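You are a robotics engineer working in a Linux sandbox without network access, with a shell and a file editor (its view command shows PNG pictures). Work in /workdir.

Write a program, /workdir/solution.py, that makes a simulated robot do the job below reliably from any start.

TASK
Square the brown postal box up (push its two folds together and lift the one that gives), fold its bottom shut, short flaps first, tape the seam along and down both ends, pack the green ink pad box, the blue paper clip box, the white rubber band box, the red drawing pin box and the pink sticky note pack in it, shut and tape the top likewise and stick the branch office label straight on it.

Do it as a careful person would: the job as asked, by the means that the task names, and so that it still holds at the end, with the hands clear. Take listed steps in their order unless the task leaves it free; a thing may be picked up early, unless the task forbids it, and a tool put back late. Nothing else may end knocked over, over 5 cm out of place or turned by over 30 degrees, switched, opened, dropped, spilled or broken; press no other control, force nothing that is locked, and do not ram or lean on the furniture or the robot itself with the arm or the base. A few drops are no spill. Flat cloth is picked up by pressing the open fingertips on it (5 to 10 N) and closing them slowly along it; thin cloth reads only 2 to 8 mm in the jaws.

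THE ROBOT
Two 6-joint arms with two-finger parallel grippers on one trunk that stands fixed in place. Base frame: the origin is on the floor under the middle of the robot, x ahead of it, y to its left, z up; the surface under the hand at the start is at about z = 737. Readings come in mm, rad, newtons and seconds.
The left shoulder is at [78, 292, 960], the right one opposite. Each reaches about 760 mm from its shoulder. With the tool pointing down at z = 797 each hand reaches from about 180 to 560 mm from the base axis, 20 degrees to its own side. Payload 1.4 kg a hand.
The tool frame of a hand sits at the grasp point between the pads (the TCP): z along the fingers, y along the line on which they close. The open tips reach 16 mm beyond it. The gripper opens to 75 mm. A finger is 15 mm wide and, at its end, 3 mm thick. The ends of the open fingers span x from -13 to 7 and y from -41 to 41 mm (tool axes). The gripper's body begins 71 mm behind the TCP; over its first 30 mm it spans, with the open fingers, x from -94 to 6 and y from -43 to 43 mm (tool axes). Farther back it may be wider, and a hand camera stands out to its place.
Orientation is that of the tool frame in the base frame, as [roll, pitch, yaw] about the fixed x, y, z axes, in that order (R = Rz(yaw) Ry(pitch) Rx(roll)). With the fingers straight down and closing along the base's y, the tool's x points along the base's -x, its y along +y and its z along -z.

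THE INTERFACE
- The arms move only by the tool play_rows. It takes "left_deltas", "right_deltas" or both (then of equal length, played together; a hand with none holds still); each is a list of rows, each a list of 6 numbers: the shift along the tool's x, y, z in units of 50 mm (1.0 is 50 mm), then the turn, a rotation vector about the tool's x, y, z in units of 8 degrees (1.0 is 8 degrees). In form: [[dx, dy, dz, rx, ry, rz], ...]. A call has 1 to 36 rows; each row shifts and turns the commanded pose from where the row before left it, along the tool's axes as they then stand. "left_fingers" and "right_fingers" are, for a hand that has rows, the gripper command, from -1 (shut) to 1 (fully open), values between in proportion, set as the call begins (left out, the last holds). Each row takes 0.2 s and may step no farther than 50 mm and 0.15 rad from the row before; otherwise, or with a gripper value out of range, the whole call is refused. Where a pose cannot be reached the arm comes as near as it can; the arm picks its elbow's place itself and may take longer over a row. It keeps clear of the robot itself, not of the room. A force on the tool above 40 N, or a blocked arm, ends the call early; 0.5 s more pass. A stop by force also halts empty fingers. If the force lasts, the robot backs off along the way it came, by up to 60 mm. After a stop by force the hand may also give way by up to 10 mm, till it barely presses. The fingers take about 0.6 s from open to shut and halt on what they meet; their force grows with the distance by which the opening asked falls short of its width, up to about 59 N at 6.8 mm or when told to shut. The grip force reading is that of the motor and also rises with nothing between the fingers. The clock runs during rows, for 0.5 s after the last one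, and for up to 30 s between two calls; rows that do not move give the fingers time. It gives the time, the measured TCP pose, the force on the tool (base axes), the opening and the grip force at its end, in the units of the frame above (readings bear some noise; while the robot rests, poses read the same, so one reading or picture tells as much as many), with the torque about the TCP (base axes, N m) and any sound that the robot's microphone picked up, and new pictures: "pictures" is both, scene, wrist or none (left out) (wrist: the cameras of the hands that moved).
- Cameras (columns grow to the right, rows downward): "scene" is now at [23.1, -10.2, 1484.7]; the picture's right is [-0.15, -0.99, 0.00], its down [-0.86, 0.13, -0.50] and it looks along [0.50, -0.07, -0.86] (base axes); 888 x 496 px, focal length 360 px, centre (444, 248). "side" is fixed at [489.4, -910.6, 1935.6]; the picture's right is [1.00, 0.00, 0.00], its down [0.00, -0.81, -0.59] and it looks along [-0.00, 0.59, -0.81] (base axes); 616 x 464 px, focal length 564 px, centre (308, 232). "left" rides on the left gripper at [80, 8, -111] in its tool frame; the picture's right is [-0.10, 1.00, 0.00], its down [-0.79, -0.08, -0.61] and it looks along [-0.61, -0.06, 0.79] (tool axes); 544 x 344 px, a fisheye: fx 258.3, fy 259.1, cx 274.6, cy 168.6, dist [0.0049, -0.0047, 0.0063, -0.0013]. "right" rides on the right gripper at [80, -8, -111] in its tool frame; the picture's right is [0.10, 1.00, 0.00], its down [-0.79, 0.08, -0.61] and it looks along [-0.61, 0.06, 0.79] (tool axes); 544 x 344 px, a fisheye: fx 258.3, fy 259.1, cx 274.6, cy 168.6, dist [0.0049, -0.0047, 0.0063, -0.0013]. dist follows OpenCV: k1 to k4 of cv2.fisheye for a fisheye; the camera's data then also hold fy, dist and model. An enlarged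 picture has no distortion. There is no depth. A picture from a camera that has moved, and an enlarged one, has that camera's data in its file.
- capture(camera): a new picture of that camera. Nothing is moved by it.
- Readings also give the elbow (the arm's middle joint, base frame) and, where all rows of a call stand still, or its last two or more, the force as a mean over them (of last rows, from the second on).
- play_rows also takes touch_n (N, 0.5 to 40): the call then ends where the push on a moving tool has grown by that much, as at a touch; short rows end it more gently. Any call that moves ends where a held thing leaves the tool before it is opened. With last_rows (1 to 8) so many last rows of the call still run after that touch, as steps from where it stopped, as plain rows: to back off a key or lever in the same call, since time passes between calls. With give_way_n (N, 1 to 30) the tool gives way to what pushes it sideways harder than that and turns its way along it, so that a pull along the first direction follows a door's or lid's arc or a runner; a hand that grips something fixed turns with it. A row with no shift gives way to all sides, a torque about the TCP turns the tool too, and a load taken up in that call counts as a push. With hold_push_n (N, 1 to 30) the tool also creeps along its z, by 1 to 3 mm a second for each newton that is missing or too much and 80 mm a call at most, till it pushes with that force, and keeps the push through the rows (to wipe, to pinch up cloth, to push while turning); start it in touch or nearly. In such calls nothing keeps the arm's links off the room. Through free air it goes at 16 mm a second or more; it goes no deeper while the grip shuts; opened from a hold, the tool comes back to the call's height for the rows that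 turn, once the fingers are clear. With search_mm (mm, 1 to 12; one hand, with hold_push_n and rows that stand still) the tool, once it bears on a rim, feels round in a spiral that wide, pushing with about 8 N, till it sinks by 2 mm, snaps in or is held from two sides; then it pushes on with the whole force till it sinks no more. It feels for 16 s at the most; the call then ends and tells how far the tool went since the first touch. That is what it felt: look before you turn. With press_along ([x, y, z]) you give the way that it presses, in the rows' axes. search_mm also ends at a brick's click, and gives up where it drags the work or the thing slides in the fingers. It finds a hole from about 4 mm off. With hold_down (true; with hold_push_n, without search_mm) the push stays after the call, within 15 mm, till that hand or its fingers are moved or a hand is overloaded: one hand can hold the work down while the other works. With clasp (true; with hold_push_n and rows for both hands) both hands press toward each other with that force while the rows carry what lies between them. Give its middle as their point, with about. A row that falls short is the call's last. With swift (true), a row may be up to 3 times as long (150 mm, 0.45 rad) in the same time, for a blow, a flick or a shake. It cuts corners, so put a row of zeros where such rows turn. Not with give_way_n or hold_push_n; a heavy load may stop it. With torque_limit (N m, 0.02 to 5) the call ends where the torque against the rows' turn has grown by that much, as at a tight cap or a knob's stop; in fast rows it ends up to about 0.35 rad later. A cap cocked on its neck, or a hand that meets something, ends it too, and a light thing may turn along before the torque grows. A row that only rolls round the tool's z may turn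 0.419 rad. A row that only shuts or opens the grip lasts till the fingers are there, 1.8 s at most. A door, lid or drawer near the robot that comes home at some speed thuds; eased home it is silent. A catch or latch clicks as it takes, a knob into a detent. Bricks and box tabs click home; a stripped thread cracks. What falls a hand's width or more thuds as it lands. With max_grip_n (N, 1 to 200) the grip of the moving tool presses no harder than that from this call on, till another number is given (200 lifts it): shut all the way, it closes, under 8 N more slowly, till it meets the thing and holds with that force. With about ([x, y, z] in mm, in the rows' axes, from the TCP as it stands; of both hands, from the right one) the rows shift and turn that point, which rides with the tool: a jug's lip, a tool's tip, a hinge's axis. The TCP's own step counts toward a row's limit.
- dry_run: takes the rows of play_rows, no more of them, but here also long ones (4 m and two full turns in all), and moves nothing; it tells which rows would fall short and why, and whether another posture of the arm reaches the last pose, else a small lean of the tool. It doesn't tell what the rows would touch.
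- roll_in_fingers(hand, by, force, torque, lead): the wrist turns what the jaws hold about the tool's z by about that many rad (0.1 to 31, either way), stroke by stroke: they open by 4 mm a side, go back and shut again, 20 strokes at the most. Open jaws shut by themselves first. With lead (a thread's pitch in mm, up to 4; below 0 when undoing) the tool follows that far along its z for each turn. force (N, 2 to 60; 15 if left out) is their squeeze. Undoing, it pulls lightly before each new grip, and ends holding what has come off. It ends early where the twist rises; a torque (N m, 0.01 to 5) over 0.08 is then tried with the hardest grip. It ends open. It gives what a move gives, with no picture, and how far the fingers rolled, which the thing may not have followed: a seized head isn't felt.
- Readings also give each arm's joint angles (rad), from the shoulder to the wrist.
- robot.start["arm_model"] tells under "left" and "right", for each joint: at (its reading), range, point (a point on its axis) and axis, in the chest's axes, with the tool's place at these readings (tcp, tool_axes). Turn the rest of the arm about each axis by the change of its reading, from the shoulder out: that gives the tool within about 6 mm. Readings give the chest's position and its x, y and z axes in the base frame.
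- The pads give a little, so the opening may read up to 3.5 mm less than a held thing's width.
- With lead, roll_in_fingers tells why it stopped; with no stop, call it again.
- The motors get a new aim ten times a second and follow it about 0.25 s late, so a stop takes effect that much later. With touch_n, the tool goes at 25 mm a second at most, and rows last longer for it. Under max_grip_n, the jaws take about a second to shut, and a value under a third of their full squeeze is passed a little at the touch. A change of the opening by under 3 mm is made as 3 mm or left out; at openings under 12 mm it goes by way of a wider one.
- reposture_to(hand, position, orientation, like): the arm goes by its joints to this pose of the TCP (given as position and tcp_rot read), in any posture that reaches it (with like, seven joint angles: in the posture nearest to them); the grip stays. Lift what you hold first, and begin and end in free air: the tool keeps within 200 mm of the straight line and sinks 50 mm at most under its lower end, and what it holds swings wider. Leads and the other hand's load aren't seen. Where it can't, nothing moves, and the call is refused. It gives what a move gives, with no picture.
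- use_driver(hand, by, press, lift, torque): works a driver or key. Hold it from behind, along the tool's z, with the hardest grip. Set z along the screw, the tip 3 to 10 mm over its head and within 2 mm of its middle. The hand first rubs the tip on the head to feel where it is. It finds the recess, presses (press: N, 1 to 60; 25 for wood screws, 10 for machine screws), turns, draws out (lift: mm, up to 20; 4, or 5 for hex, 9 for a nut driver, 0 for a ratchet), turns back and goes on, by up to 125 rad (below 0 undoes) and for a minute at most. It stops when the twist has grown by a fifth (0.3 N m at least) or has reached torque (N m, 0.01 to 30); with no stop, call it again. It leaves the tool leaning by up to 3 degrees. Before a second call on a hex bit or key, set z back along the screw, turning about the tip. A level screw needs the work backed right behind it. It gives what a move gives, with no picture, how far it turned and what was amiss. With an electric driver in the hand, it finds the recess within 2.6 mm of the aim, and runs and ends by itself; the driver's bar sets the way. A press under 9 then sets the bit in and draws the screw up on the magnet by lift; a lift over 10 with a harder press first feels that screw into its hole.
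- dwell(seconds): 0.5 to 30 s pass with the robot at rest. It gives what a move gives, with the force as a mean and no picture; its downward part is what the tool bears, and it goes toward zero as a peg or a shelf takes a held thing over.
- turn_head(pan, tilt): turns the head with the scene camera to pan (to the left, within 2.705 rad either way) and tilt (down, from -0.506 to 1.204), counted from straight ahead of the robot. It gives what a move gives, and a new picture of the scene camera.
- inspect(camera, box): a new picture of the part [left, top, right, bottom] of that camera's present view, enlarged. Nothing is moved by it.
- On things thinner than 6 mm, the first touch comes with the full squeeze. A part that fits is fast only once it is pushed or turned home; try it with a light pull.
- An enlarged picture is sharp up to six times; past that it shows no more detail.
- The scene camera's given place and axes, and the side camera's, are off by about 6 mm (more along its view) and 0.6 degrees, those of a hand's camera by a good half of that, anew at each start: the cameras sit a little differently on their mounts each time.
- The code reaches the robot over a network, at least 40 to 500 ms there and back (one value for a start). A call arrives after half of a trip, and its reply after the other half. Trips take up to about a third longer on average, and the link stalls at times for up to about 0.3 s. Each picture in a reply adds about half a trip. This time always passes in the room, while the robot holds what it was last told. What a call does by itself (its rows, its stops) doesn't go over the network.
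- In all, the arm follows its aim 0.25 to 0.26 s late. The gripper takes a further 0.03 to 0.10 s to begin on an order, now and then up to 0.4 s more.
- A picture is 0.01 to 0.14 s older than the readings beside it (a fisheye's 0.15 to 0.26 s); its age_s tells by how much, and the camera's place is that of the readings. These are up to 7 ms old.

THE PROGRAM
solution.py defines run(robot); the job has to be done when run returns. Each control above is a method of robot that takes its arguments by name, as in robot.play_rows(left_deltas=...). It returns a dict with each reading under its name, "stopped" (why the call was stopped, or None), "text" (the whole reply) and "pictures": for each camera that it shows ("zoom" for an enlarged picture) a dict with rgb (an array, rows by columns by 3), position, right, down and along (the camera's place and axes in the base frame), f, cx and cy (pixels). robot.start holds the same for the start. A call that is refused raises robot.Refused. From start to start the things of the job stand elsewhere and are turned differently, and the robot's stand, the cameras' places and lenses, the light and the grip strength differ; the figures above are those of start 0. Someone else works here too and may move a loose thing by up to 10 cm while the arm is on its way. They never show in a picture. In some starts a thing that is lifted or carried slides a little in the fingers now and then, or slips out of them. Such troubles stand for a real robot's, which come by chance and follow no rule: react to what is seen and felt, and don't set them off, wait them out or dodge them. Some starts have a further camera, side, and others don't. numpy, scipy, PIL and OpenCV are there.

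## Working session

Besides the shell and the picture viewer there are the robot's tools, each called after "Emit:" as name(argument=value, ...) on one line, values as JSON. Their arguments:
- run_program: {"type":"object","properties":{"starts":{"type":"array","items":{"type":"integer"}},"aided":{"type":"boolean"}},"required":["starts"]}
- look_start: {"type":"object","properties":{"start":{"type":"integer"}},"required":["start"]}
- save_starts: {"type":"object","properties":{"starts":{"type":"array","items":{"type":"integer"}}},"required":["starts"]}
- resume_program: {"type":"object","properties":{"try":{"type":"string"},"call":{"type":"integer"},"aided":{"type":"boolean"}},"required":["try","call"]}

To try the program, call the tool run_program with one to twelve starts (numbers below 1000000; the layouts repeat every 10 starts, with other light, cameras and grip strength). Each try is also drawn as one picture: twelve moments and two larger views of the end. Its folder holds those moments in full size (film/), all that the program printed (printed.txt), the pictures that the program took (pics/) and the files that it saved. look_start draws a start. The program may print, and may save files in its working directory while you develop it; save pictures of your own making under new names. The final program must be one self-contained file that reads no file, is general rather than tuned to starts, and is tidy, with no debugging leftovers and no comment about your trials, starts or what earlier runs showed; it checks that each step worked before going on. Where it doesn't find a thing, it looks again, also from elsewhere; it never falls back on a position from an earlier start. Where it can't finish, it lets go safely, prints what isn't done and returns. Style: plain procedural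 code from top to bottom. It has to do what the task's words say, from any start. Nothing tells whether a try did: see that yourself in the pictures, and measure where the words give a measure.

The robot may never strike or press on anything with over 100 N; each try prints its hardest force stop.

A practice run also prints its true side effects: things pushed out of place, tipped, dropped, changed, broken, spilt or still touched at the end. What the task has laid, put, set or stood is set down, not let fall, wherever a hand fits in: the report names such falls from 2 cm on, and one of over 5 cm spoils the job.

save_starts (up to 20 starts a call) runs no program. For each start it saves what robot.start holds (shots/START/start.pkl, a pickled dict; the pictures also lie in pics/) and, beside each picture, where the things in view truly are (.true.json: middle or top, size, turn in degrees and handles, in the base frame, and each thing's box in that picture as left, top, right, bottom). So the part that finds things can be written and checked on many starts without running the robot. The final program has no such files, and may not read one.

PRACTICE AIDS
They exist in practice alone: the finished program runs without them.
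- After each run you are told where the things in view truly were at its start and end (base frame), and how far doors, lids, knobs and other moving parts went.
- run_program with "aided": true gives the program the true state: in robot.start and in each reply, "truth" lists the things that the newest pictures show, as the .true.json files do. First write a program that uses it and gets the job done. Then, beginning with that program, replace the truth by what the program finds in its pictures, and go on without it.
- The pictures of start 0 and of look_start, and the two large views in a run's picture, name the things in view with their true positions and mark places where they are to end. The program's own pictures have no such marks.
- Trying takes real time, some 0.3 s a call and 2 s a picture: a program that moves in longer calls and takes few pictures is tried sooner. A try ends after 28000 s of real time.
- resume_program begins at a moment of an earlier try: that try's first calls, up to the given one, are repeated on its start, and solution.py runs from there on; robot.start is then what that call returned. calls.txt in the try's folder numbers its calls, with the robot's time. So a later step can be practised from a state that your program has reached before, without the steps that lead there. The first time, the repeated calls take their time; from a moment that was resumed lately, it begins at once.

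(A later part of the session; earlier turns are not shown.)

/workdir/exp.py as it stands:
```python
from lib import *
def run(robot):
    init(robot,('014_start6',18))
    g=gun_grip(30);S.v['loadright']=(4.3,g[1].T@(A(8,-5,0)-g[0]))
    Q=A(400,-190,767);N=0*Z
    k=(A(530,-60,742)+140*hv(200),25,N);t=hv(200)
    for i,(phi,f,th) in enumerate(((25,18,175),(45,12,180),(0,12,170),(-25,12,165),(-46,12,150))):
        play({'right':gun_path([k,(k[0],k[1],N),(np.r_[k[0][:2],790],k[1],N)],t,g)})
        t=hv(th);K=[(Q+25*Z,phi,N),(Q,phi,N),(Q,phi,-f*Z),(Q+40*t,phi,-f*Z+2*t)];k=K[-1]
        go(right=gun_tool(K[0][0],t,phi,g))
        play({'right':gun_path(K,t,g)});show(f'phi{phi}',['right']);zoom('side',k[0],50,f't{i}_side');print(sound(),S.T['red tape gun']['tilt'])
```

```bash
cd /workdir; ls; cat wrapper.py; cat lib.py
```

```text
__pycache__
an1.py
an2.py
an3.py
exp.py
last.sh
lib.py
mock.py
mont.py
pics
runs
shots
solution.py
start0
v
wrapper.py
import sys,os,time,io,contextlib,traceback; sys.path.insert(0,'/workdir')
import lib,exp
def run(robot):
    import shutil;shutil.copy('/workdir/exp.py','exp.txt')
    with open('out.txt','w') as f, contextlib.redirect_stdout(f):
        try: exp.run(robot)
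        except Exception: traceback.print_exc(file=f)
        lib.finish()
import numpy as np, json, pickle
from scipy.spatial.transform import Rotation as Rot
from PIL import Image
np.set_printoptions(precision=1,suppress=True,linewidth=200)
A=lambda *a: np.array(a,float)
def unit(v): v=np.asarray(v,float); return v/np.linalg.norm(v)
def rot(axis,deg): return Rot.from_rotvec(unit(axis)*np.radians(deg)).as_matrix()
def rv(R): return Rot.from_matrix(R).as_rotvec()
X,Y,Z=np.eye(3)
def frame(z,x=None,y=None):
    z=unit(z)
    if x is not None:
        x=unit(x-z*np.dot(x,z)); y=np.cross(z,x)
    else:
        y=unit(y-z*np.dot(y,z)); x=np.cross(y,z)
    return np.c_[x,y,z]
DOWN=frame(-Z,x=-X)
BASE={'left':A(60,300,960),'right':A(60,-300,960)}
SG={'left':-1,'right':1}
LO=A(-148,-88,2,-88,2,-118);HI=A(173,118,175,88,178,118)
def ik(h,p,R):
    """joint angles (deg), margin (deg; <0 unreachable), points"""
    w5=p-R@A(44,0,166.3); d=w5-BASE[h]
    az=np.arctan2(d[1],d[0]); r=A(np.cos(az),np.sin(az),0); n=np.cross(Z,r)
    z=R[:,2]; d4=z-n*(z@n); d4/=np.linalg.norm(d4)+1e-12
    w4=w5-74*d4; s=BASE[h]+20*r; e=w4-s; a,b=e@r,e[2]; L=np.hypot(a,b)
    c=(L*L-264**2-252.2**2)/(2*264*252.2); bend=np.arccos(np.clip(c,-1,1))
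    up=np.arctan2(b,a)+np.arctan2(252.2*np.sin(bend),264+252.2*np.cos(bend))
    q2=90-np.degrees(up); q3=np.degrees(bend)+13.76
    el=np.degrees(np.arctan2(d4[2],d4@r)); q4=(90-q2-q3-el+180)%360-180
    a5=np.cross(n,d4)
    t5=np.degrees(np.arctan2(np.cross(d4,z)@a5,d4@z))
    q6=np.degrees(np.arctan2(np.cross(a5,R[:,0])@z,a5@R[:,0]))
    q=A(SG[h]*np.degrees(az),q2,q3,q4,90+SG[h]*t5,SG[h]*q6)
    m=min((q-LO).min(),(HI-q).min(),(512-L)/2)
    return q,m,(s,s+264*(np.cos(up)*r+np.sin(up)*Z),w4,w5)
def fk(h,q):
    az=np.radians(SG[h]*q[0]); r=A(np.cos(az),np.sin(az),0); n=np.cross(Z,r)
    dr=lambda e: np.cos(np.radians(e))*r+np.sin(np.radians(e))*Z
    d4=dr(90-q[1]-q[2]-q[3])
    w5=BASE[h]+20*r+264*dr(90-q[1])+252.2*dr(90-q[1]-q[2]+13.76)+74*d4
    a5=np.cross(n,d4); z=rot(a5,SG[h]*(q[4]-90))@d4; x=rot(z,SG[h]*q[5])@a5
    R=np.c_[x,np.cross(z,x),z]
    return w5+R@A(44,0,166.3),R
class S: pass
def pose(h,r=None):
    r=r or S.last
    return np.array(r[h+'_position'],float),Rot.from_euler('xyz',r[h+'_tcp_rot']).as_matrix()
def joints(h,r=None): return np.degrees(np.delete((r or S.last)[h+'_joint angles'],2))
def init(robot,cmd=None):
    S.robot=robot;S.last=robot.start;S.n=0;S.T={}
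    S.cmd=cmd or {h:pose(h) for h in BASE}
    note(robot.start)
def note(r):
    for t in r.get('truth',[]) or []: S.T[t['name'].replace('brown postal box ','')]=t
def steps(a,b,mm,deg):
    return int(np.ceil(max(np.linalg.norm(b[0]-a[0])/mm,np.degrees(np.linalg.norm(rv(a[1].T@b[1])))/deg,1e-6)))
def interp(a,b,n):
    w=rv(a[1].T@b[1])
    return [(a[0]+(b[0]-a[0])*k/n,a[1]@Rot.from_rotvec(w*k/n).as_matrix()) for k in range(1,n+1)]
def play(paths,**kw):
    n=len(next(iter(paths.values())))
    for i in range(0,n,36):
        a=dict(kw)
        for h,P in paths.items():
            c=S.cmd[h];rows=[]
            for p,R in P[i:i+36]:
                rows.append([float(v) for v in np.r_[c[1].T@(p-c[0])/50,np.degrees(rv(c[1].T@R))/8]]);c=(p,R)
            a[h+'_deltas']=rows;S.cmd[h]=c
        S.last=S.robot.play_rows(**a);S.n+=1;note(S.last)
        if S.last['stopped']:
            print('STOPPED',S.last['stopped']);break
    return S.last
def go(mm=30,deg=7,hold=0,left=None,right=None,**kw):
    T={h:t for h,t in (('left',left),('right',right)) if t is not None}
    n=max(steps(S.cmd[h],t,mm,deg) for h,t in T.items())
    return play({h:interp(S.cmd[h],t,n)+[t]*hold for h,t in T.items()},**kw)
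def show(tag,hs=('left','right')):
    for h in hs:
        p,R=pose(h);c=S.cmd[h]
        print(tag,h[0],'t',S.last['time_s'],'p',p,'dp',p-c[0],'dr',np.degrees(rv(R@c[1].T)),'F',S.last[h+'_force'],'gap',S.last[h+'_finger_gap'])
def project(c,P):
    d=np.atleast_2d(P)-c['position'];x,y,z=d@c['right'],d@c['down'],d@c['along']
    if c.get('model')=='fisheye':
        r=np.hypot(x,y)+1e-9;t=np.arctan2(r,z);k=c['dist'];t=t*(1+k[0]*t**2+k[1]*t**4+k[2]*t**6+k[3]*t**8)
        return np.c_[c['cx']+c['f']*t*x/r,c['cy']+c['fy']*t*y/r]
    return np.c_[c['cx']+c['f']*x/z,c['cy']+c.get('fy',c['f'])*y/z]
def zoom(cam,P,half,name=None):
    c=S.cams[cam];u,v=project(c,P)[0];s=c['f']*half/((P-c['position'])@c['along']);H,W=c['rgb'].shape[:2]
    sx=min(s*W/H,W/2);s=min(s,H/2);u=np.clip(u,sx,W-sx);v=np.clip(v,s,H-s)
    r=S.robot.inspect(camera=cam,box=[int(u-sx),int(v-s),int(u+sx),int(v+s)]);S.n+=1;note(r)
    z=r['pictures']['zoom']
    if name: Image.fromarray(z['rgb']).save(name+'.png');pickle.dump(z,open(name+'.pkl','wb'))
    return z
def jac(h,q):
    p,R=fk(h,q);J=np.zeros((6,6))
    for i in range(6):
        d=q.copy();d[i]+=0.01;p2,R2=fk(h,d)
        J[:,i]=np.r_[(p2-p)/1000,rv(R2@R.T)]/np.radians(0.01)
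    return J

# ---------- friction-compensated motion ----------
import os,copy
FR=A(.3,1.05,.85,.5,.7,.55)
def init(robot,resume=None):
    S.robot=robot;S.last=robot.start;S.n=0;S.T={};S.log={};S.v={}
    if resume:
        S.n=resume[1];st=pickle.load(open(f'/workdir/runs/{resume[0]}/state.pkl','rb'));S.cams=st['cams'];S.log=st
        S.cmd,S.des,S.qd,S.sg,S.bias,S.T,S.v,S.last=copy.deepcopy(st[S.n])
    else:
        S.cams=robot.start['pictures'];S.cmd={h:pose(h) for h in BASE};S.des=dict(S.cmd)
        S.qd={h:ik(h,*S.des[h])[0] for h in BASE};S.sg={h:np.zeros(6) for h in BASE};S.bias={h:np.zeros(6) for h in BASE}
        note(robot.start)
def note(r):
    for t in r.get('truth',[]) or []: S.T[t['name'].replace('brown postal box ','')]=dict(t,n=S.n)
    S.log[S.n]=copy.deepcopy((S.cmd,S.des,S.qd,S.sg,S.bias,S.T,S.v,{k:v for k,v in S.last.items() if k!='pictures'}))
def finish():
    S.log['cams']=S.cams;pickle.dump(S.log,open('state.pkl','wb'))
    print('calls',S.n)
def play(paths,bias=None,**kw):
    n=len(next(iter(paths.values())));b0=dict(S.bias)
    for i in range(0,n,36):
        a=dict(kw)
        for h,P in paths.items():
            c=S.cmd[h];rows=[];worst=99
            for k,t in enumerate(P[i:i+36]):
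                ext=push(h,t[:2],*t[2:]) if len(t)>2 else np.zeros(6)
                t=t[:2];q,m,_=ik(h,*t)
                if S.v.get('load'+h): ext=ext+push(h,t,S.v['load'+h][0]*Z,S.v['load'+h][1])
                if m<worst: worst=m;wq=q
                d=q-S.qd[h];S.sg[h]=S.sg[h]+(np.sign(d)-S.sg[h])*np.minimum(1,abs(d)/.4);S.qd[h]=q;S.des[h]=t
                if bias and h in bias: S.bias[h]=b0[h]+(bias[h]-b0[h])*(i+k+1)/n
                p,R=fk(h,q+FR*S.sg[h]+S.bias[h]+ext)
                rows.append([float(v) for v in np.r_[c[1].T@(p-c[0])/50,np.degrees(rv(c[1].T@R))/8]]);c=(p,R)
            if worst<0: print('MARGIN',S.n+1,h,round(worst,1),wq)
            a[h+'_deltas']=rows;S.cmd[h]=c
        S.last=S.robot.play_rows(**a);S.n+=1;note(S.last)
        if S.last['stopped']:
            print('STOPPED',S.last['stopped'])
            for h in paths: resync(h)
            note(S.last);break
    return S.last
def resync(h):
    S.cmd[h]=S.des[h]=pose(h);S.qd[h]=ik(h,*S.des[h])[0];S.sg[h]=np.zeros(6);S.bias[h]=np.zeros(6)
def settle(*hs,tol=1.0,n=4):
    for _ in range(n):
        todo=[h for h in hs if np.linalg.norm(pose(h)[0]-S.des[h][0])>tol]
        if not todo: return
        for h in todo:
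            e=S.qd[h]-ik(h,*pose(h))[0];o=FR*S.sg[h]+e
            f=np.where(e*o>0,np.sign(e)*np.maximum(abs(o),.7*FR),.7*FR*np.sign(e))
            S.sg[h]=np.where(abs(e)>.07,f/FR,S.sg[h])
        play({h:[S.des[h]]*2 for h in todo})
def go(mm=30,deg=6,hold=1,left=None,right=None,**kw):
    T={h:t for h,t in (('left',left),('right',right)) if t is not None}
    n=max(steps(S.des[h],t,mm,deg) for h,t in T.items())
    return play({h:interp(S.des[h],t,n)+[t]*hold for h,t in T.items()},**kw)
def show(tag,hs=('left','right')):
    for h in hs:
        p,R=pose(h);c=S.des[h]
        print(S.n,tag,h[0],'p',p,'dp',p-c[0],'dq',joints(h)-S.qd[h],'F',S.last[h+'_force'],'gap',S.last[h+'_finger_gap'])
def boxstate(tag):
    o=''
    for n,t in S.T.items():
        if 'now' in t and t['n']>=S.n-2: o+=' '+''.join(w[0] for w in n.split())+'=%d'%t['now']
    t=S.T.get('inside',{});print(S.n,tag,'inside',t.get('top'),t.get('yaw'),o)
def look(name,P,half=200,cams=('scene','side')):
    for c in cams: zoom(c,A(*P),half,f'{name}_{c}')
    boxstate(name)
def tip(p,R,off=A(0,0,16)): return (np.asarray(p,float)-R@off,R)
KP=A(80,80,80,10,10,10)
def push(h,t,F,at=A(0,0,12),M=np.zeros(3)):
    """joint offsets that make the tool exert F at tool point `at`"""
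    F=np.asarray(F,float)
    return np.degrees(jac(h,ik(h,*t)[0]).T@np.r_[F,np.cross(t[1]@at/1000,F)+M]/KP)
def press(n=6,**kw):
    Fs={h:kw.pop(h) for h in BASE if h in kw}
    return play({h:[S.des[h]]*n for h in Fs},bias={h:push(h,S.des[h],F) for h,F in Fs.items()},**kw)
def wzoom(h,P,half,name=None):
    c=dict(S.cams[h]);p,R=pose(h)
    if 'mount' not in S.v: S.v['mount']={}
    p0,R0=pose(h,S.log[0][7])
    for k in('right','down','along'): c[k]=R@R0.T@c[k]
    c['position']=p+R@R0.T@(c['position']-p0)
    u,v=project(c,P)[0];s=c['f']*half/np.linalg.norm(P-c['position']);H,W=c['rgb'].shape[:2]
    sx=min(s*W/H,W/2);s=min(s,H/2);u=np.clip(u,sx,W-sx);v=np.clip(v,s,H-s)
    r=S.robot.inspect(camera=h,box=[int(u-sx),int(v-s),int(u+sx),int(v+s)]);S.n+=1;note(r)
    z=r['pictures']['zoom']
    if name: Image.fromarray(z['rgb']).save(name+'.png');pickle.dump(dict(z,tool=pose(h)),open(name+'.pkl','wb'))
    return z
def rectify(c,O,ex,ey,xr,yr,s=3,grid=20):
    import cv2
    xs=np.arange(xr[0],xr[1],1/s);ys=np.arange(yr[1],yr[0],-1/s);gx,gy=np.meshgrid(xs,ys)
    uv=project(c,O+gx.reshape(-1,1)*ex+gy.reshape(-1,1)*ey).reshape(*gx.shape,2).astype(np.float32)
    im=cv2.remap(c['rgb'],uv[...,0],uv[...,1],cv2.INTER_LINEAR)
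    if grid:
      for x in range(int(np.ceil(xr[0]/grid))*grid,int(xr[1]),grid):
        for y in range(int(np.ceil(yr[0]/grid))*grid,int(yr[1]),grid):
            cv2.circle(im,(int((x-xr[0])*s),int((yr[1]-y)*s)),1,(0,255,255),-1)
        cv2.putText(im,str(x),(int((x-xr[0])*s)-8,10),0,.35,(255,255,255))
      for y in range(int(np.ceil(yr[0]/grid))*grid,int(yr[1]),grid): cv2.putText(im,str(y),(0,int((yr[1]-y)*s)+3),0,.35,(255,255,255))
    return im

ROLLER=A(141.5,-50.5,0)
def hv(deg): return A(np.cos(np.radians(deg)),np.sin(np.radians(deg)),0)
def gun_grip(beta,x=-52): 
    b=np.radians(beta);return A(x,-17.7,-5),frame(A(np.sin(b),0,-np.cos(b)),x=-X)
def gun_tool(roller,t,phi,grip):
    f=np.radians(phi);xg=-Z*np.cos(f)-t*np.sin(f);zg=np.cross(Z,t);Rg=np.c_[xg,np.cross(zg,xg),zg]
    return roller+Rg@(grip[0]-ROLLER),Rg@grip[1]

def gun_path(keys,t,g,mm=6,deg=3):
    """keys: (roller centre, lean, force on the work)"""
    at=g[1].T@(ROLLER-g[0]);P=[]
    for a,b in zip(keys,keys[1:]):
        n=int(np.ceil(max(np.linalg.norm(b[0]-a[0])/mm,abs(b[1]-a[1])/deg,np.linalg.norm(b[2]-a[2])/1.5,1)))
        for k in range(1,n+1):
            c=[x+(y-x)*k/n for x,y in zip(a,b)]
            P.append((*gun_tool(c[0],t,c[1],g),c[2],at))
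    return P
def sound():
    return [l for l in S.last['text'].split('\n') if not l.startswith(('left','right','chest','time','head'))]
def rays(c,uv):
    uv=np.atleast_2d(uv).astype(float);a=(uv[:,0]-c['cx'])/c['f'];b=(uv[:,1]-c['cy'])/c.get('fy',c['f']);z=np.ones_like(a)
    if c.get('model')=='fisheye':
        d=np.hypot(a,b)+1e-9;k=c['dist'];t=d.copy()
        for _ in range(5): t=d/(1+k[0]*t**2+k[1]*t**4+k[2]*t**6+k[3]*t**8)
        a,b,z=a/d*np.sin(t),b/d*np.sin(t),np.cos(t)
    r=a[:,None]*c['right']+b[:,None]*c['down']+z[:,None]*c['along']
    return r/np.linalg.norm(r,axis=1)[:,None]
def on_plane(c,uv,z):
    r=rays(c,uv);return c['position']+r*((z-c['position'][2])/r[:,2])[:,None]
def tri(*obs):
    M=np.zeros((3,3));b=np.zeros(3)
    for c,uv in obs:
        r=rays(c,uv)[0];Pm=np.eye(3)-np.outer(r,r);M+=Pm;b+=Pm@c['position']
    return np.linalg.solve(M,b)
```

```bash
cd /workdir; cat exp.py; cat mock.py; cat last.sh; cat mont.py; ls runs; ls runs/010_start6; cat runs/010_start6/out.txt | tail -40
```

```text
from lib import *
def run(robot):
    init(robot,('014_start6',18))
    g=gun_grip(30);S.v['loadright']=(4.3,g[1].T@(A(8,-5,0)-g[0]))
    Q=A(400,-190,767);N=0*Z
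    k=(A(530,-60,742)+140*hv(200),25,N);t=hv(200)
    for i,(phi,f,th) in enumerate(((25,18,175),(45,12,180),(0,12,170),(-25,12,165),(-46,12,150))):
        play({'right':gun_path([k,(k[0],k[1],N),(np.r_[k[0][:2],790],k[1],N)],t,g)})
        t=hv(th);K=[(Q+25*Z,phi,N),(Q,phi,N),(Q,phi,-f*Z),(Q+40*t,phi,-f*Z+2*t)];k=K[-1]
        go(right=gun_tool(K[0][0],t,phi,g))
        play({'right':gun_path(K,t,g)});show(f'phi{phi}',['right']);zoom('side',k[0],50,f't{i}_side');print(sound(),S.T['red tape gun']['tilt'])
"""kinematic stand-in: python3 mock.py  -> runs exp.py, prints only MARGIN lines/errors"""
import os,sys,io,contextlib,traceback
sys.path.insert(0,'/workdir');os.makedirs('/tmp/mock',exist_ok=True);os.chdir('/tmp/mock')
from lib import *
import exp
class Rb:
    start=pickle.load(open('/workdir/shots/6/start.pkl','rb'))
    def play_rows(s,**k):
        r=dict(S.last,stopped=None)
        for h in BASE:
            if h+'_deltas' in k:
                d=np.array(k[h+'_deltas'])
                if np.linalg.norm(d[:,:3],axis=1).max()>1 or np.linalg.norm(d[:,3:],axis=1).max()>1.07: print('MARGIN step too long',S.n)
                r[h+'_position']=S.des[h][0];r[h+'_tcp_rot']=Rot.from_matrix(S.des[h][1]).as_euler('xyz');r[h+'_joint angles']=np.insert(np.radians(S.qd[h]),2,0)
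        r['pictures']=s.start['pictures'];r['truth']=[]
        return r
    def inspect(s,camera,box): return {'pictures':{'zoom':dict(s.start['pictures'][camera],rgb=np.zeros((4,4,3),np.uint8))}}
    def capture(s,camera): return {'pictures':s.start['pictures']}
    def dwell(s,seconds): return S.last
f=io.StringIO()
with contextlib.redirect_stdout(f):
    try: exp.run(Rb())
    except Exception: traceback.print_exc()
print('\n'.join(l for l in f.getvalue().split('\n') if 'MARGIN' in l or len(sys.argv)>1));print('mock calls',S.n)
#!/bin/bash
# last.sh cols width glob...
d=$(ls -dt /workdir/runs/*/ | head -1); cd $d; echo $d; cat out.txt
if [ $# -gt 0 ]; then c=$1; w=$2; shift; shift; python3 /workdir/mont.py /workdir/v/a.png $c $w $(ls -tr $@); fi
import sys,numpy as np
from PIL import Image
def mont(files,out,cols=2,w=None):
    ims=[Image.open(f).convert('RGB') for f in files]
    if w: ims=[i.resize((w,int(i.height*w/i.width)),Image.LANCZOS) for i in ims]
    W=max(i.width for i in ims);H=max(i.height for i in ims)
    rows=(len(ims)+cols-1)//cols
    M=Image.new('RGB',(W*cols,H*rows))
    from PIL import ImageDraw
    d=ImageDraw.Draw(M)
    for k,i in enumerate(ims):
        M.paste(i,((k%cols)*W,(k//cols)*H)); d.text(((k%cols)*W+3,(k//cols)*H+3),files[k].split('/')[-1][:-4],fill=(255,255,0))
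    M.save(out)
if __name__=='__main__':
    mont(sys.argv[4:],sys.argv[1],int(sys.argv[2]),int(sys.argv[3]))
002_start6
003_start6
004_start16
004_start3
004_start6
005_start6
006_start6
007_start6
008_start6
009_start6
010_start6
011_start6
012_start6
013_start6
014_start6
015_start6
back2_scene.pkl
back2_scene.png
back2_side.pkl
back2_side.png
c150_scene.pkl
c150_scene.png
c170_scene.pkl
c170_scene.png
calls.txt
exp.txt
film
film.png
out.txt
pics
printed.txt
solution.py
state.pkl
59 arc150 r p [455.   43.1 867.6] dp [ 3.  -4.4 38.7] dq [-1.6 -3.5 -0.3  2.4 -4.3 -0.3] F [-4.5, -11.8, 15.9] gap 0.0
60 c150 inside [419.0, 47.0, 820.0] -85.0  rbf=0 lbf=0 bw=45 rw=135 lw=135 rtf=0 ltf=1
61 arc170 r p [457.5  56.9 866.3] dp [ 6.5 -9.7 82.4] dq [-3.  -7.4 -1.9  7.3 -7.  -0.9] F [-4.1, -16.7, 27.1] gap 0.0
62 c170 inside [422.0, 58.0, 820.0] -86.0  rbf=0 lbf=0 bw=45 rw=135 lw=135 rtf=0 ltf=2 btf=0
65 back2 inside [415.0, 46.0, 820.0] -87.0  bbf=0 rbf=0 lbf=0 bw=89 rw=90 lw=90 rtf=0 ltf=1 btf=0
calls 65
```

View /workdir/runs/010_start6/film.png

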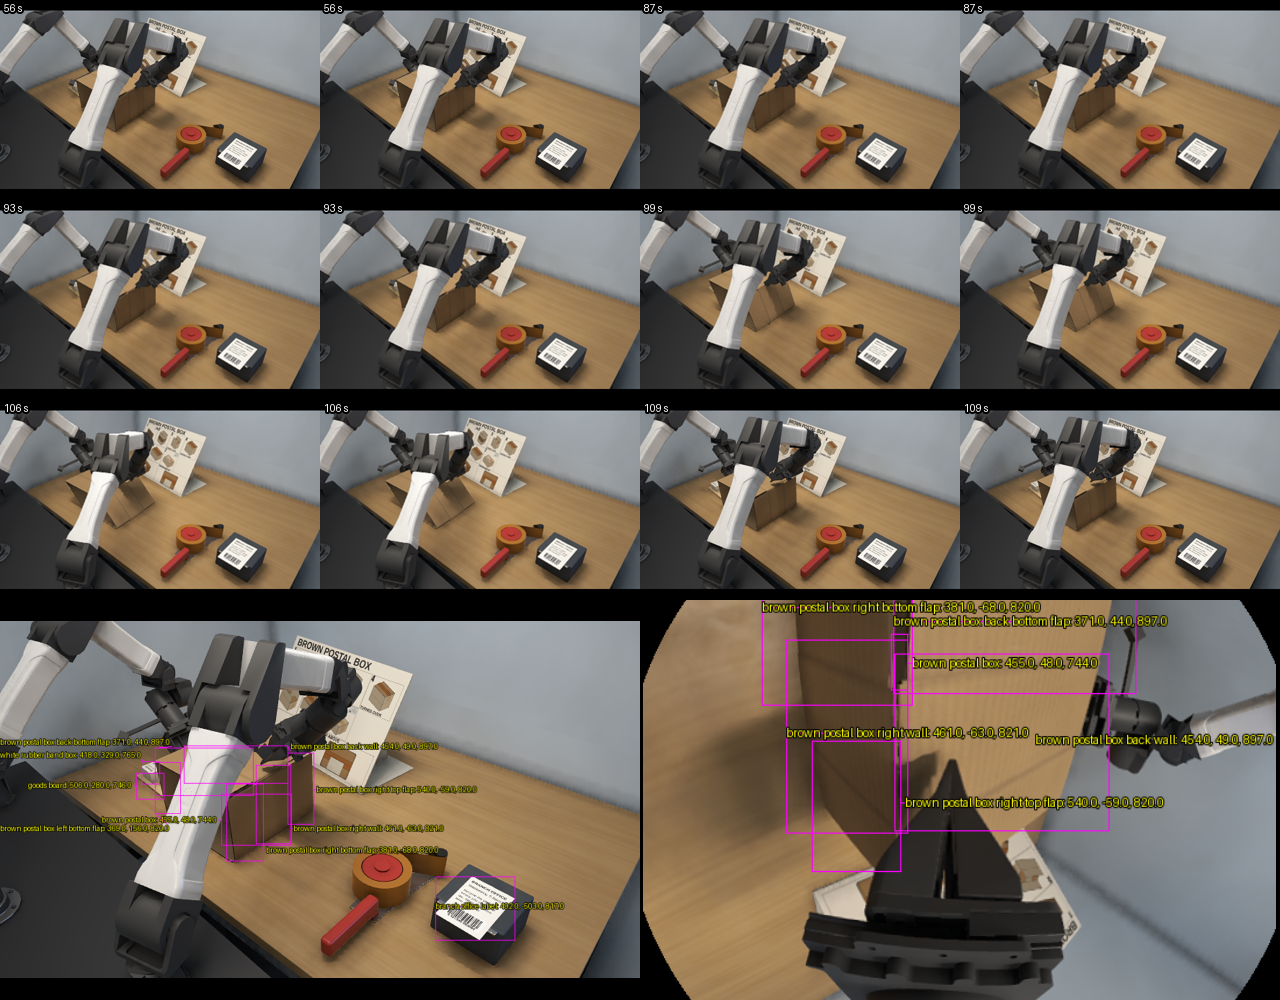

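```bash
cd /workdir; for r in 006 007 008 009 010 011; do echo "## $r"; cat runs/${r}_start6/exp.txt; done; cat shots/6/*scene*.true.json | head -c 5000
```

```text
## 006
from lib import *
def run(robot):
    init(robot,('005_start6',5))
    tz=742;u=rot(Z,-87)@X;w=np.cross(Z,u)   # u to the right, w away
    L=A(453,29,tz)-110*u;P=L+220*u
    S.v.update(L=L,P=P,u=u,w=w)
    for f in (10,20,28,34,38):
        press(left=f*u-2*Z,right=-f*u);show(f'f{f}');look(f'a{f}',P+A(-120,0,0),100,['scene'])
    zoom('scene',P+150*u,50,'r_scene');zoom('scene',L,50,'l_scene')
## 007
from lib import *
def run(robot):
    init(robot,('005_start6',5))
    tz=742;u=rot(Z,-87)@X;w=np.cross(Z,u)   # u to the right, w away
    L=A(453,29,tz)-110*u-15*u;P=L+220*u
    S.v.update(L=L,P=P,u=u,w=w)
    RL=frame(-Z*np.cos(.55)+u*np.sin(.55),x=-w);RR=frame(-Z*np.cos(.4)-u*np.sin(.4),x=-w)
    go(5,left=tip(L-4*u-5*Z,RL),right=tip(P+150*u-5*Z,RR));show('touch')
    press(right=-4*Z);show('table',['right']);z0=pose('right')[0][2]-S.des['right'][0][2]-5
    press(right=0*Z)
    for dz in (3,5,7,9,11):
        go(5,right=tip(P+156*u+(z0+dz)*Z,RR));settle('right');go(2,right=tip(P+150*u+(z0+dz)*Z,RR));show(f'h{dz}',['right'])
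        press(left=22*u-2*Z,right=-22*u);show('sq')
        go(3,right=tip(P+150*u+(z0+dz+15)*Z,RR));show('lift',['right'])
        r=robot.inspect(camera='right',box=[200,80,350,175]);S.n+=1;note(r);Image.fromarray(r['pictures']['zoom']['rgb']).save(f'h{dz}_w.png');boxstate('')
        if S.T['back wall']['now']<175: look('open',P);break
        go(5,right=tip(P+150*u+(z0+dz)*Z,RR))
        press(left=-2*Z,right=0*u)
## 008
from lib import *
def run(robot):
    init(robot,('007_start6',38))
    L,P,u,w=[S.v[k] for k in 'LPuw']
    def at(a,r=0):
        t=.4+.4*min(a,90)/90;RR=frame(-Z*np.cos(t)-u*np.sin(t),x=-w)
        return tip(P+3*Z+(150+r)*(u*np.cos(np.radians(a))+Z*np.sin(np.radians(a))),RR)
    a0=6
    for a1,f in ((20,10),(45,4),(70,3),(90,3)):
        path=[at(a) for a in np.linspace(a0,a1,8)[1:]]
        d=unit(path[-1][0]-L)
        t=.55+.3*a1/90;RL=frame(-Z*np.cos(t)+u*np.sin(t),x=-w);TL=tip(L-4*u-4*Z,RL)
        play({'right':path,'left':interp(S.des['left'],TL,7)},bias={'right':push('right',path[-1],-f*d),'left':push('left',TL,f*u-2*Z)});show(f'arc{a1}');look(f'c{a1}',P+50*Z,cams=['scene']);a0=a1
    play({'right':[at(a,3) for a in np.linspace(a0,60,8)[1:]]},bias={'right':np.zeros(6)});show('back');look('back',P+50*Z)
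## 009
from lib import *
def run(robot):
    init(robot,('008_start6',46))
    L,P,u,w=[S.v[k] for k in 'LPuw']
    def at(a,r=0):
        t=.4+.4*min(a,90)/90;RR=frame(-Z*np.cos(t)-u*np.sin(t),x=-w)
        return tip(P+3*Z+(150+r)*(u*np.cos(np.radians(a))+Z*np.sin(np.radians(a))),RR)
    robot.dwell(seconds=30);S.n+=1
    play({'right':[at(a,-3) for a in np.linspace(90,20,12)[1:]]},bias={'right':np.zeros(6)});look('back',P+50*Z,cams=['scene'])
    play({'right':[at(a,-8) for a in np.linspace(20,90,12)[1:]]});look('again',P+50*Z,cams=['scene'])
    press(right=-6*Z-2*u);show('p')
    p,R=S.des['left'];go(left=(p-70*u+60*Z,R),bias={'left':np.zeros(6)});look('free',P+50*Z,cams=['scene'])
    a0=90
    for a1 in (110,130):
        play({'right':[at(a,-8) for a in np.linspace(a0,a1,8)[1:]]});show(f'arc{a1}',['right']);look(f'c{a1}',P+50*Z,cams=['scene']);a0=a1
    play({'right':[at(a,0) for a in np.linspace(a0,50,12)[1:]]},bias={'right':np.zeros(6)});look('back2',P+50*Z,cams=['scene'])
## 010
from lib import *
def run(robot):
    init(robot,('009_start6',58))
    L,P,u,w=[S.v[k] for k in 'LPuw']
    def at(a,r=0):
        t=.4+.4*min(a,90)/90-.5*max(a-130,0)/60;RR=frame(-Z*np.cos(t)-u*np.sin(t),x=-w)
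        return tip(P+3*Z+(150+r)*(u*np.cos(np.radians(a))+Z*np.sin(np.radians(a))),RR)
    a0=130
    for a1 in (150,170):
        play({'right':[at(a,-8) for a in np.linspace(a0,a1,8)[1:]]});show(f'arc{a1}',['right']);look(f'c{a1}',P+50*Z,cams=['scene']);a0=a1
    play({'right':[at(a,30*(a0-a)/(a0-100)) for a in np.linspace(a0,100,12)[1:]]},bias={'right':np.zeros(6)});look('back2',P+50*Z)
## 011
from lib import *
def run(robot):
    init(robot,('010_start6',65))
    u=rot(Z,-87)@X;w=np.cross(Z,u)
    C=A(454,49,899)
    RL=frame(-Z+.3*u,x=-u)
    p,R=S.des['right'];go(right=(p+150*u+30*Z,R));p,R=S.des['left'];go(left=(p+150*Z,R))
    go(left=tip(C-60*u+40*Z+20*w,RL));go(10,left=tip(C-60*u+20*w,RL));press(left=-8*Z)
    def arc(H,d0,d1,r,Rf,a0,a1):
        return [tip(H+r*(d0*np.cos(np.radians(a))+d1*np.sin(np.radians(a))),Rf(a)) for a in np.linspace(a0,a1,int(abs(a1-a0)/9)+2)[1:]]
    for name,H,d0,d1,Rf in (('r',A(419,-64,815),-w,-u,lambda a:frame(w*(.5+a/100)-u*.8-.35*Z,x=u+w)),('b',C-45*w+40*u-4*Z,-w,-Z,lambda a:frame(w*(.3+a/130)-u*.4-Z*.8,x=-w-Z))):
        t=arc(H,d0,d1,55,Rf,-30,-30)[0]
        go(right=(t[0]+60*u+(name=='b')*(-60*w),t[1]));go(right=t)
        for a1 in (90,135):
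            play({'right':arc(H,d0,d1,55,Rf,-30 if a1==90 else 0,a1)});show(f'{name}{a1}',['right']);look(f'{name}{a1}',H,cams=['scene'])
            play({'right':arc(H,d0,d1,55,Rf,a1,0)});look(f'{name}{a1}rel',H,cams=['scene'])
        play({'right':arc(H,d0,d1,55,Rf,0,-30)});p,R=S.des['right'];go(right=(p+130*Z,R))cat: 'shots/6/*scene*.true.json': No such file or directory
```

View /workdir/start0/pics/000_side.png

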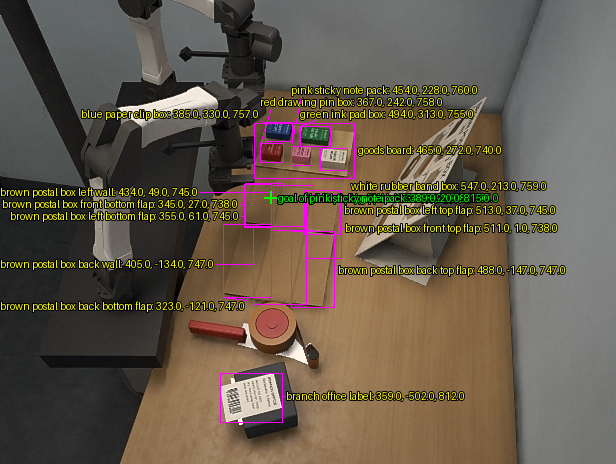

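```bash
cd /workdir; python3 -c "
from lib import *
st=pickle.load(open('runs/010_start6/state.pkl','rb'))
T=st[65][5]
for k,v in T.items(): print(k,{a:b for a,b in v.items() if a not in('name','box','boxes')})
print(st[65][7]['text'][:1500])
"; ls shots/6 shots/6/pics; ls v
```

```text
brown postal box {'centre': [455.0, 48.0, 744.0], 'size': [220.0, 91.0, 4.0], 'yaw': -87.0, 'tilt': 0, 'foot_top_z': [742.0, 745.0], 'n': 65}
green ink pad box {'centre': [481.0, 243.0, 761.0], 'size': [52.0, 84.0, 22.0], 'yaw': 87.0, 'tilt': 0, 'foot_top_z': [750.0, 772.0], 'n': 65}
inside {'top': [415.0, 46.0, 820.0], 'size': [208.0, 138.0], 'yaw': -87.0, 'n': 63}
blue paper clip box {'centre': [592.0, 232.0, 763.0], 'size': [46.0, 72.0, 26.0], 'yaw': 87.0, 'tilt': 0, 'foot_top_z': [750.0, 776.0], 'n': 65}
white rubber band box {'centre': [418.0, 329.0, 765.0], 'size': [48.0, 70.0, 30.0], 'yaw': 87.0, 'tilt': 0, 'foot_top_z': [750.0, 780.0], 'n': 65}
red drawing pin box {'centre': [600.0, 320.0, 764.0], 'size': [44.0, 60.0, 28.0], 'yaw': 87.0, 'tilt': 0, 'foot_top_z': [750.0, 778.0], 'n': 65}
pink sticky note pack {'centre': [512.0, 324.0, 766.0], 'size': [40.0, 52.0, 32.0], 'yaw': 87.0, 'tilt': 0, 'foot_top_z': [750.0, 782.0], 'n': 65}
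branch office label {'centre': [492.0, -503.0, 817.0], 'size': [76.0, 114.0, 0.0], 'yaw': -90.0, 'tilt': 0, 'foot_top_z': [816.0, 818.0], 'n': 65}
back bottom flap {'centre': [371.0, 44.0, 897.0], 'handles': [[343.0, 7.0, 897.0]], 'moves': 'turns', 'axis': [0.05, -1.0, 0.0], 'pivot': [409.0, 46.0, 897.0], 'now': 0.0, 'shut_open': [90.0, 0.0], 'n': 65}
right bottom flap {'centre': [381.0, -68.0, 820.0], 'handles': [[351.0, -69.0, 796.0]], 'moves': 'turns', 'axis': [0.0, 0.0, -1.0], 'pivot': [419.0, -65.0, 820.0], 'now': -0.0, 'shut_open': [90.0, 0.0], 'n': 65}
goods board {'centre': [506.0, 280.0, 746.0], 'size': [180.0, 270.0, 8.0], 'yaw': 87.0, 'tilt': 0, 'foot_top_z': [742.0, 750.0], 'n': 65}
front bottom flap {'centre': [369.0, 25.0, 744.0], 'handles': [[338.0, 59.0, 744.0]], 'moves': 'turns', 'axis': [-0.05, 1.0, 0.0], 'pivot': [407.0, 27.0, 744.0], 'now': 0.0, 'shut_open': [90.0, 0.0], 'n': 0}
left bottom flap {'centre': [369.0, 156.0, 820.0], 'handles': [[339.0, 154.0, 844.0]], 'moves': 'turns', 'axis': [0.0, 0.0, 1.0], 'pivot': [407.0, 158.0, 820.0], 'now': 0.0, 'shut_open': [90.0, 0.0], 'n': 65}
back wall {'centre': [454.0, 49.0, 897.0], 'moves': 'turns', 'axis': [-1.0, -0.05, 0.0], 'pivot': [460.0, -61.0, 895.0], 'now': 89.7, 'shut_open': [90.0, 0.0], 'n': 65}
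right wall {'centre': [461.0, -63.0, 821.0], 'moves': 'turns', 'axis': [-1.0, -0.05, 0.0], 'pivot': [460.0, -62.0, 745.0], 'now': 90.3, 'shut_open': [90.0, 0.0], 'n': 65}
left wall {'centre': [448.0, 160.0, 820.0], 'moves': 'turns', 'axis': [-1.0, -0.05, 0.0], 'pivot': [449.0, 159.0, 895.0], 'now': 90.3, 'shut_open': [90.0, 0.0], 'n': 65}
red tape gun {'centre': [447.0, -337.0, 771.0], 'size': [307.0, 125.0, 58.0], 'yaw': 2.0, 'tilt': 0, 'foot_top_z': [742.0, 800.0], 'handles': [[354.0, -358.0, 771.0]], 'n': 49}
right top flap {'centre': [540.0, -59.0, 820.0], 'handles': [[570.0, -57.0, 820.0]], 'moves': 'turns', 'axis': [0.0, 0.0, 1.0], 'pivot': [502.0, -61.0, 820.0], 'now': 0.2, 'shut_open': [90.0, 0.0], 'n': 65}
left top flap {'centre': [528.0, 164.0, 820.0], 'handles': [[558.0, 164.0, 820.0]], 'moves': 'turns', 'axis': [0.0, 0.0, -1.0], 'pivot': [490.0, 162.0, 820.0], 'now': 1.4, 'shut_open': [90.0, 0.0], 'n': 65}
back top flap {'centre': [538.0, 56.0, 897.0], 'handles': [[568.0, 58.0, 897.0]], 'moves': 'turns', 'axis': [-0.05, 1.0, 0.0], 'pivot': [500.0, 54.0, 897.0], 'now': -0.2, 'shut_open': [90.0, 0.0], 'n': 64}
time_s: 108.7
left_position: [443.6, 245.2, 805.4]
left_tcp_rot: [-2.313, -0.002, -3.084]
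left_force: [0.7, 1.4, -1.3]
left_moment: [0.04, -0.04, 0.03]
left_finger_gap: 0.0
left_grip_force: 43.5
left_joint angles: [-0.166, 0.88, 0.0, 1.504, 0.874, 0.747, -0.159]
left_elbow: [280.1, 336.9, 1128.0]
right_position: [461.0, -46.4, 927.2]
right_tcp_rot: [2.355, 0.002, -3.103]
right_force: [0.6, -0.1, -0.7]
right_moment: [0.0, 0.03, -0.04]
right_finger_gap: 0.0
right_grip_force: 42.3
right_joint angles: [0.297, 0.757, 0.0, 1.194, 0.935, 0.817, 0.36]
right_elbow: [253.1, -240.9, 1152.0]
right joints allow a turn about the tool's z of: [1.745, -2.443]
chest position: [0.0, 0.1, 959.8]
chest axes: [[1.0, 0.0, 0.0], [0.0, 1.0, 0.0], [0.0, 0.0, 1.0]]
shots/6:
pics
start.pkl

shots/6/pics:
000_left.json
000_left.png
000_left.true.json
000_right.json
000_right.png
000_right.true.json
000_scene.json
000_scene.png
000_scene.true.json
000_side.json
000_side.png
000_side.true.json
a.png
b.png
scenes.png
sides.png
```

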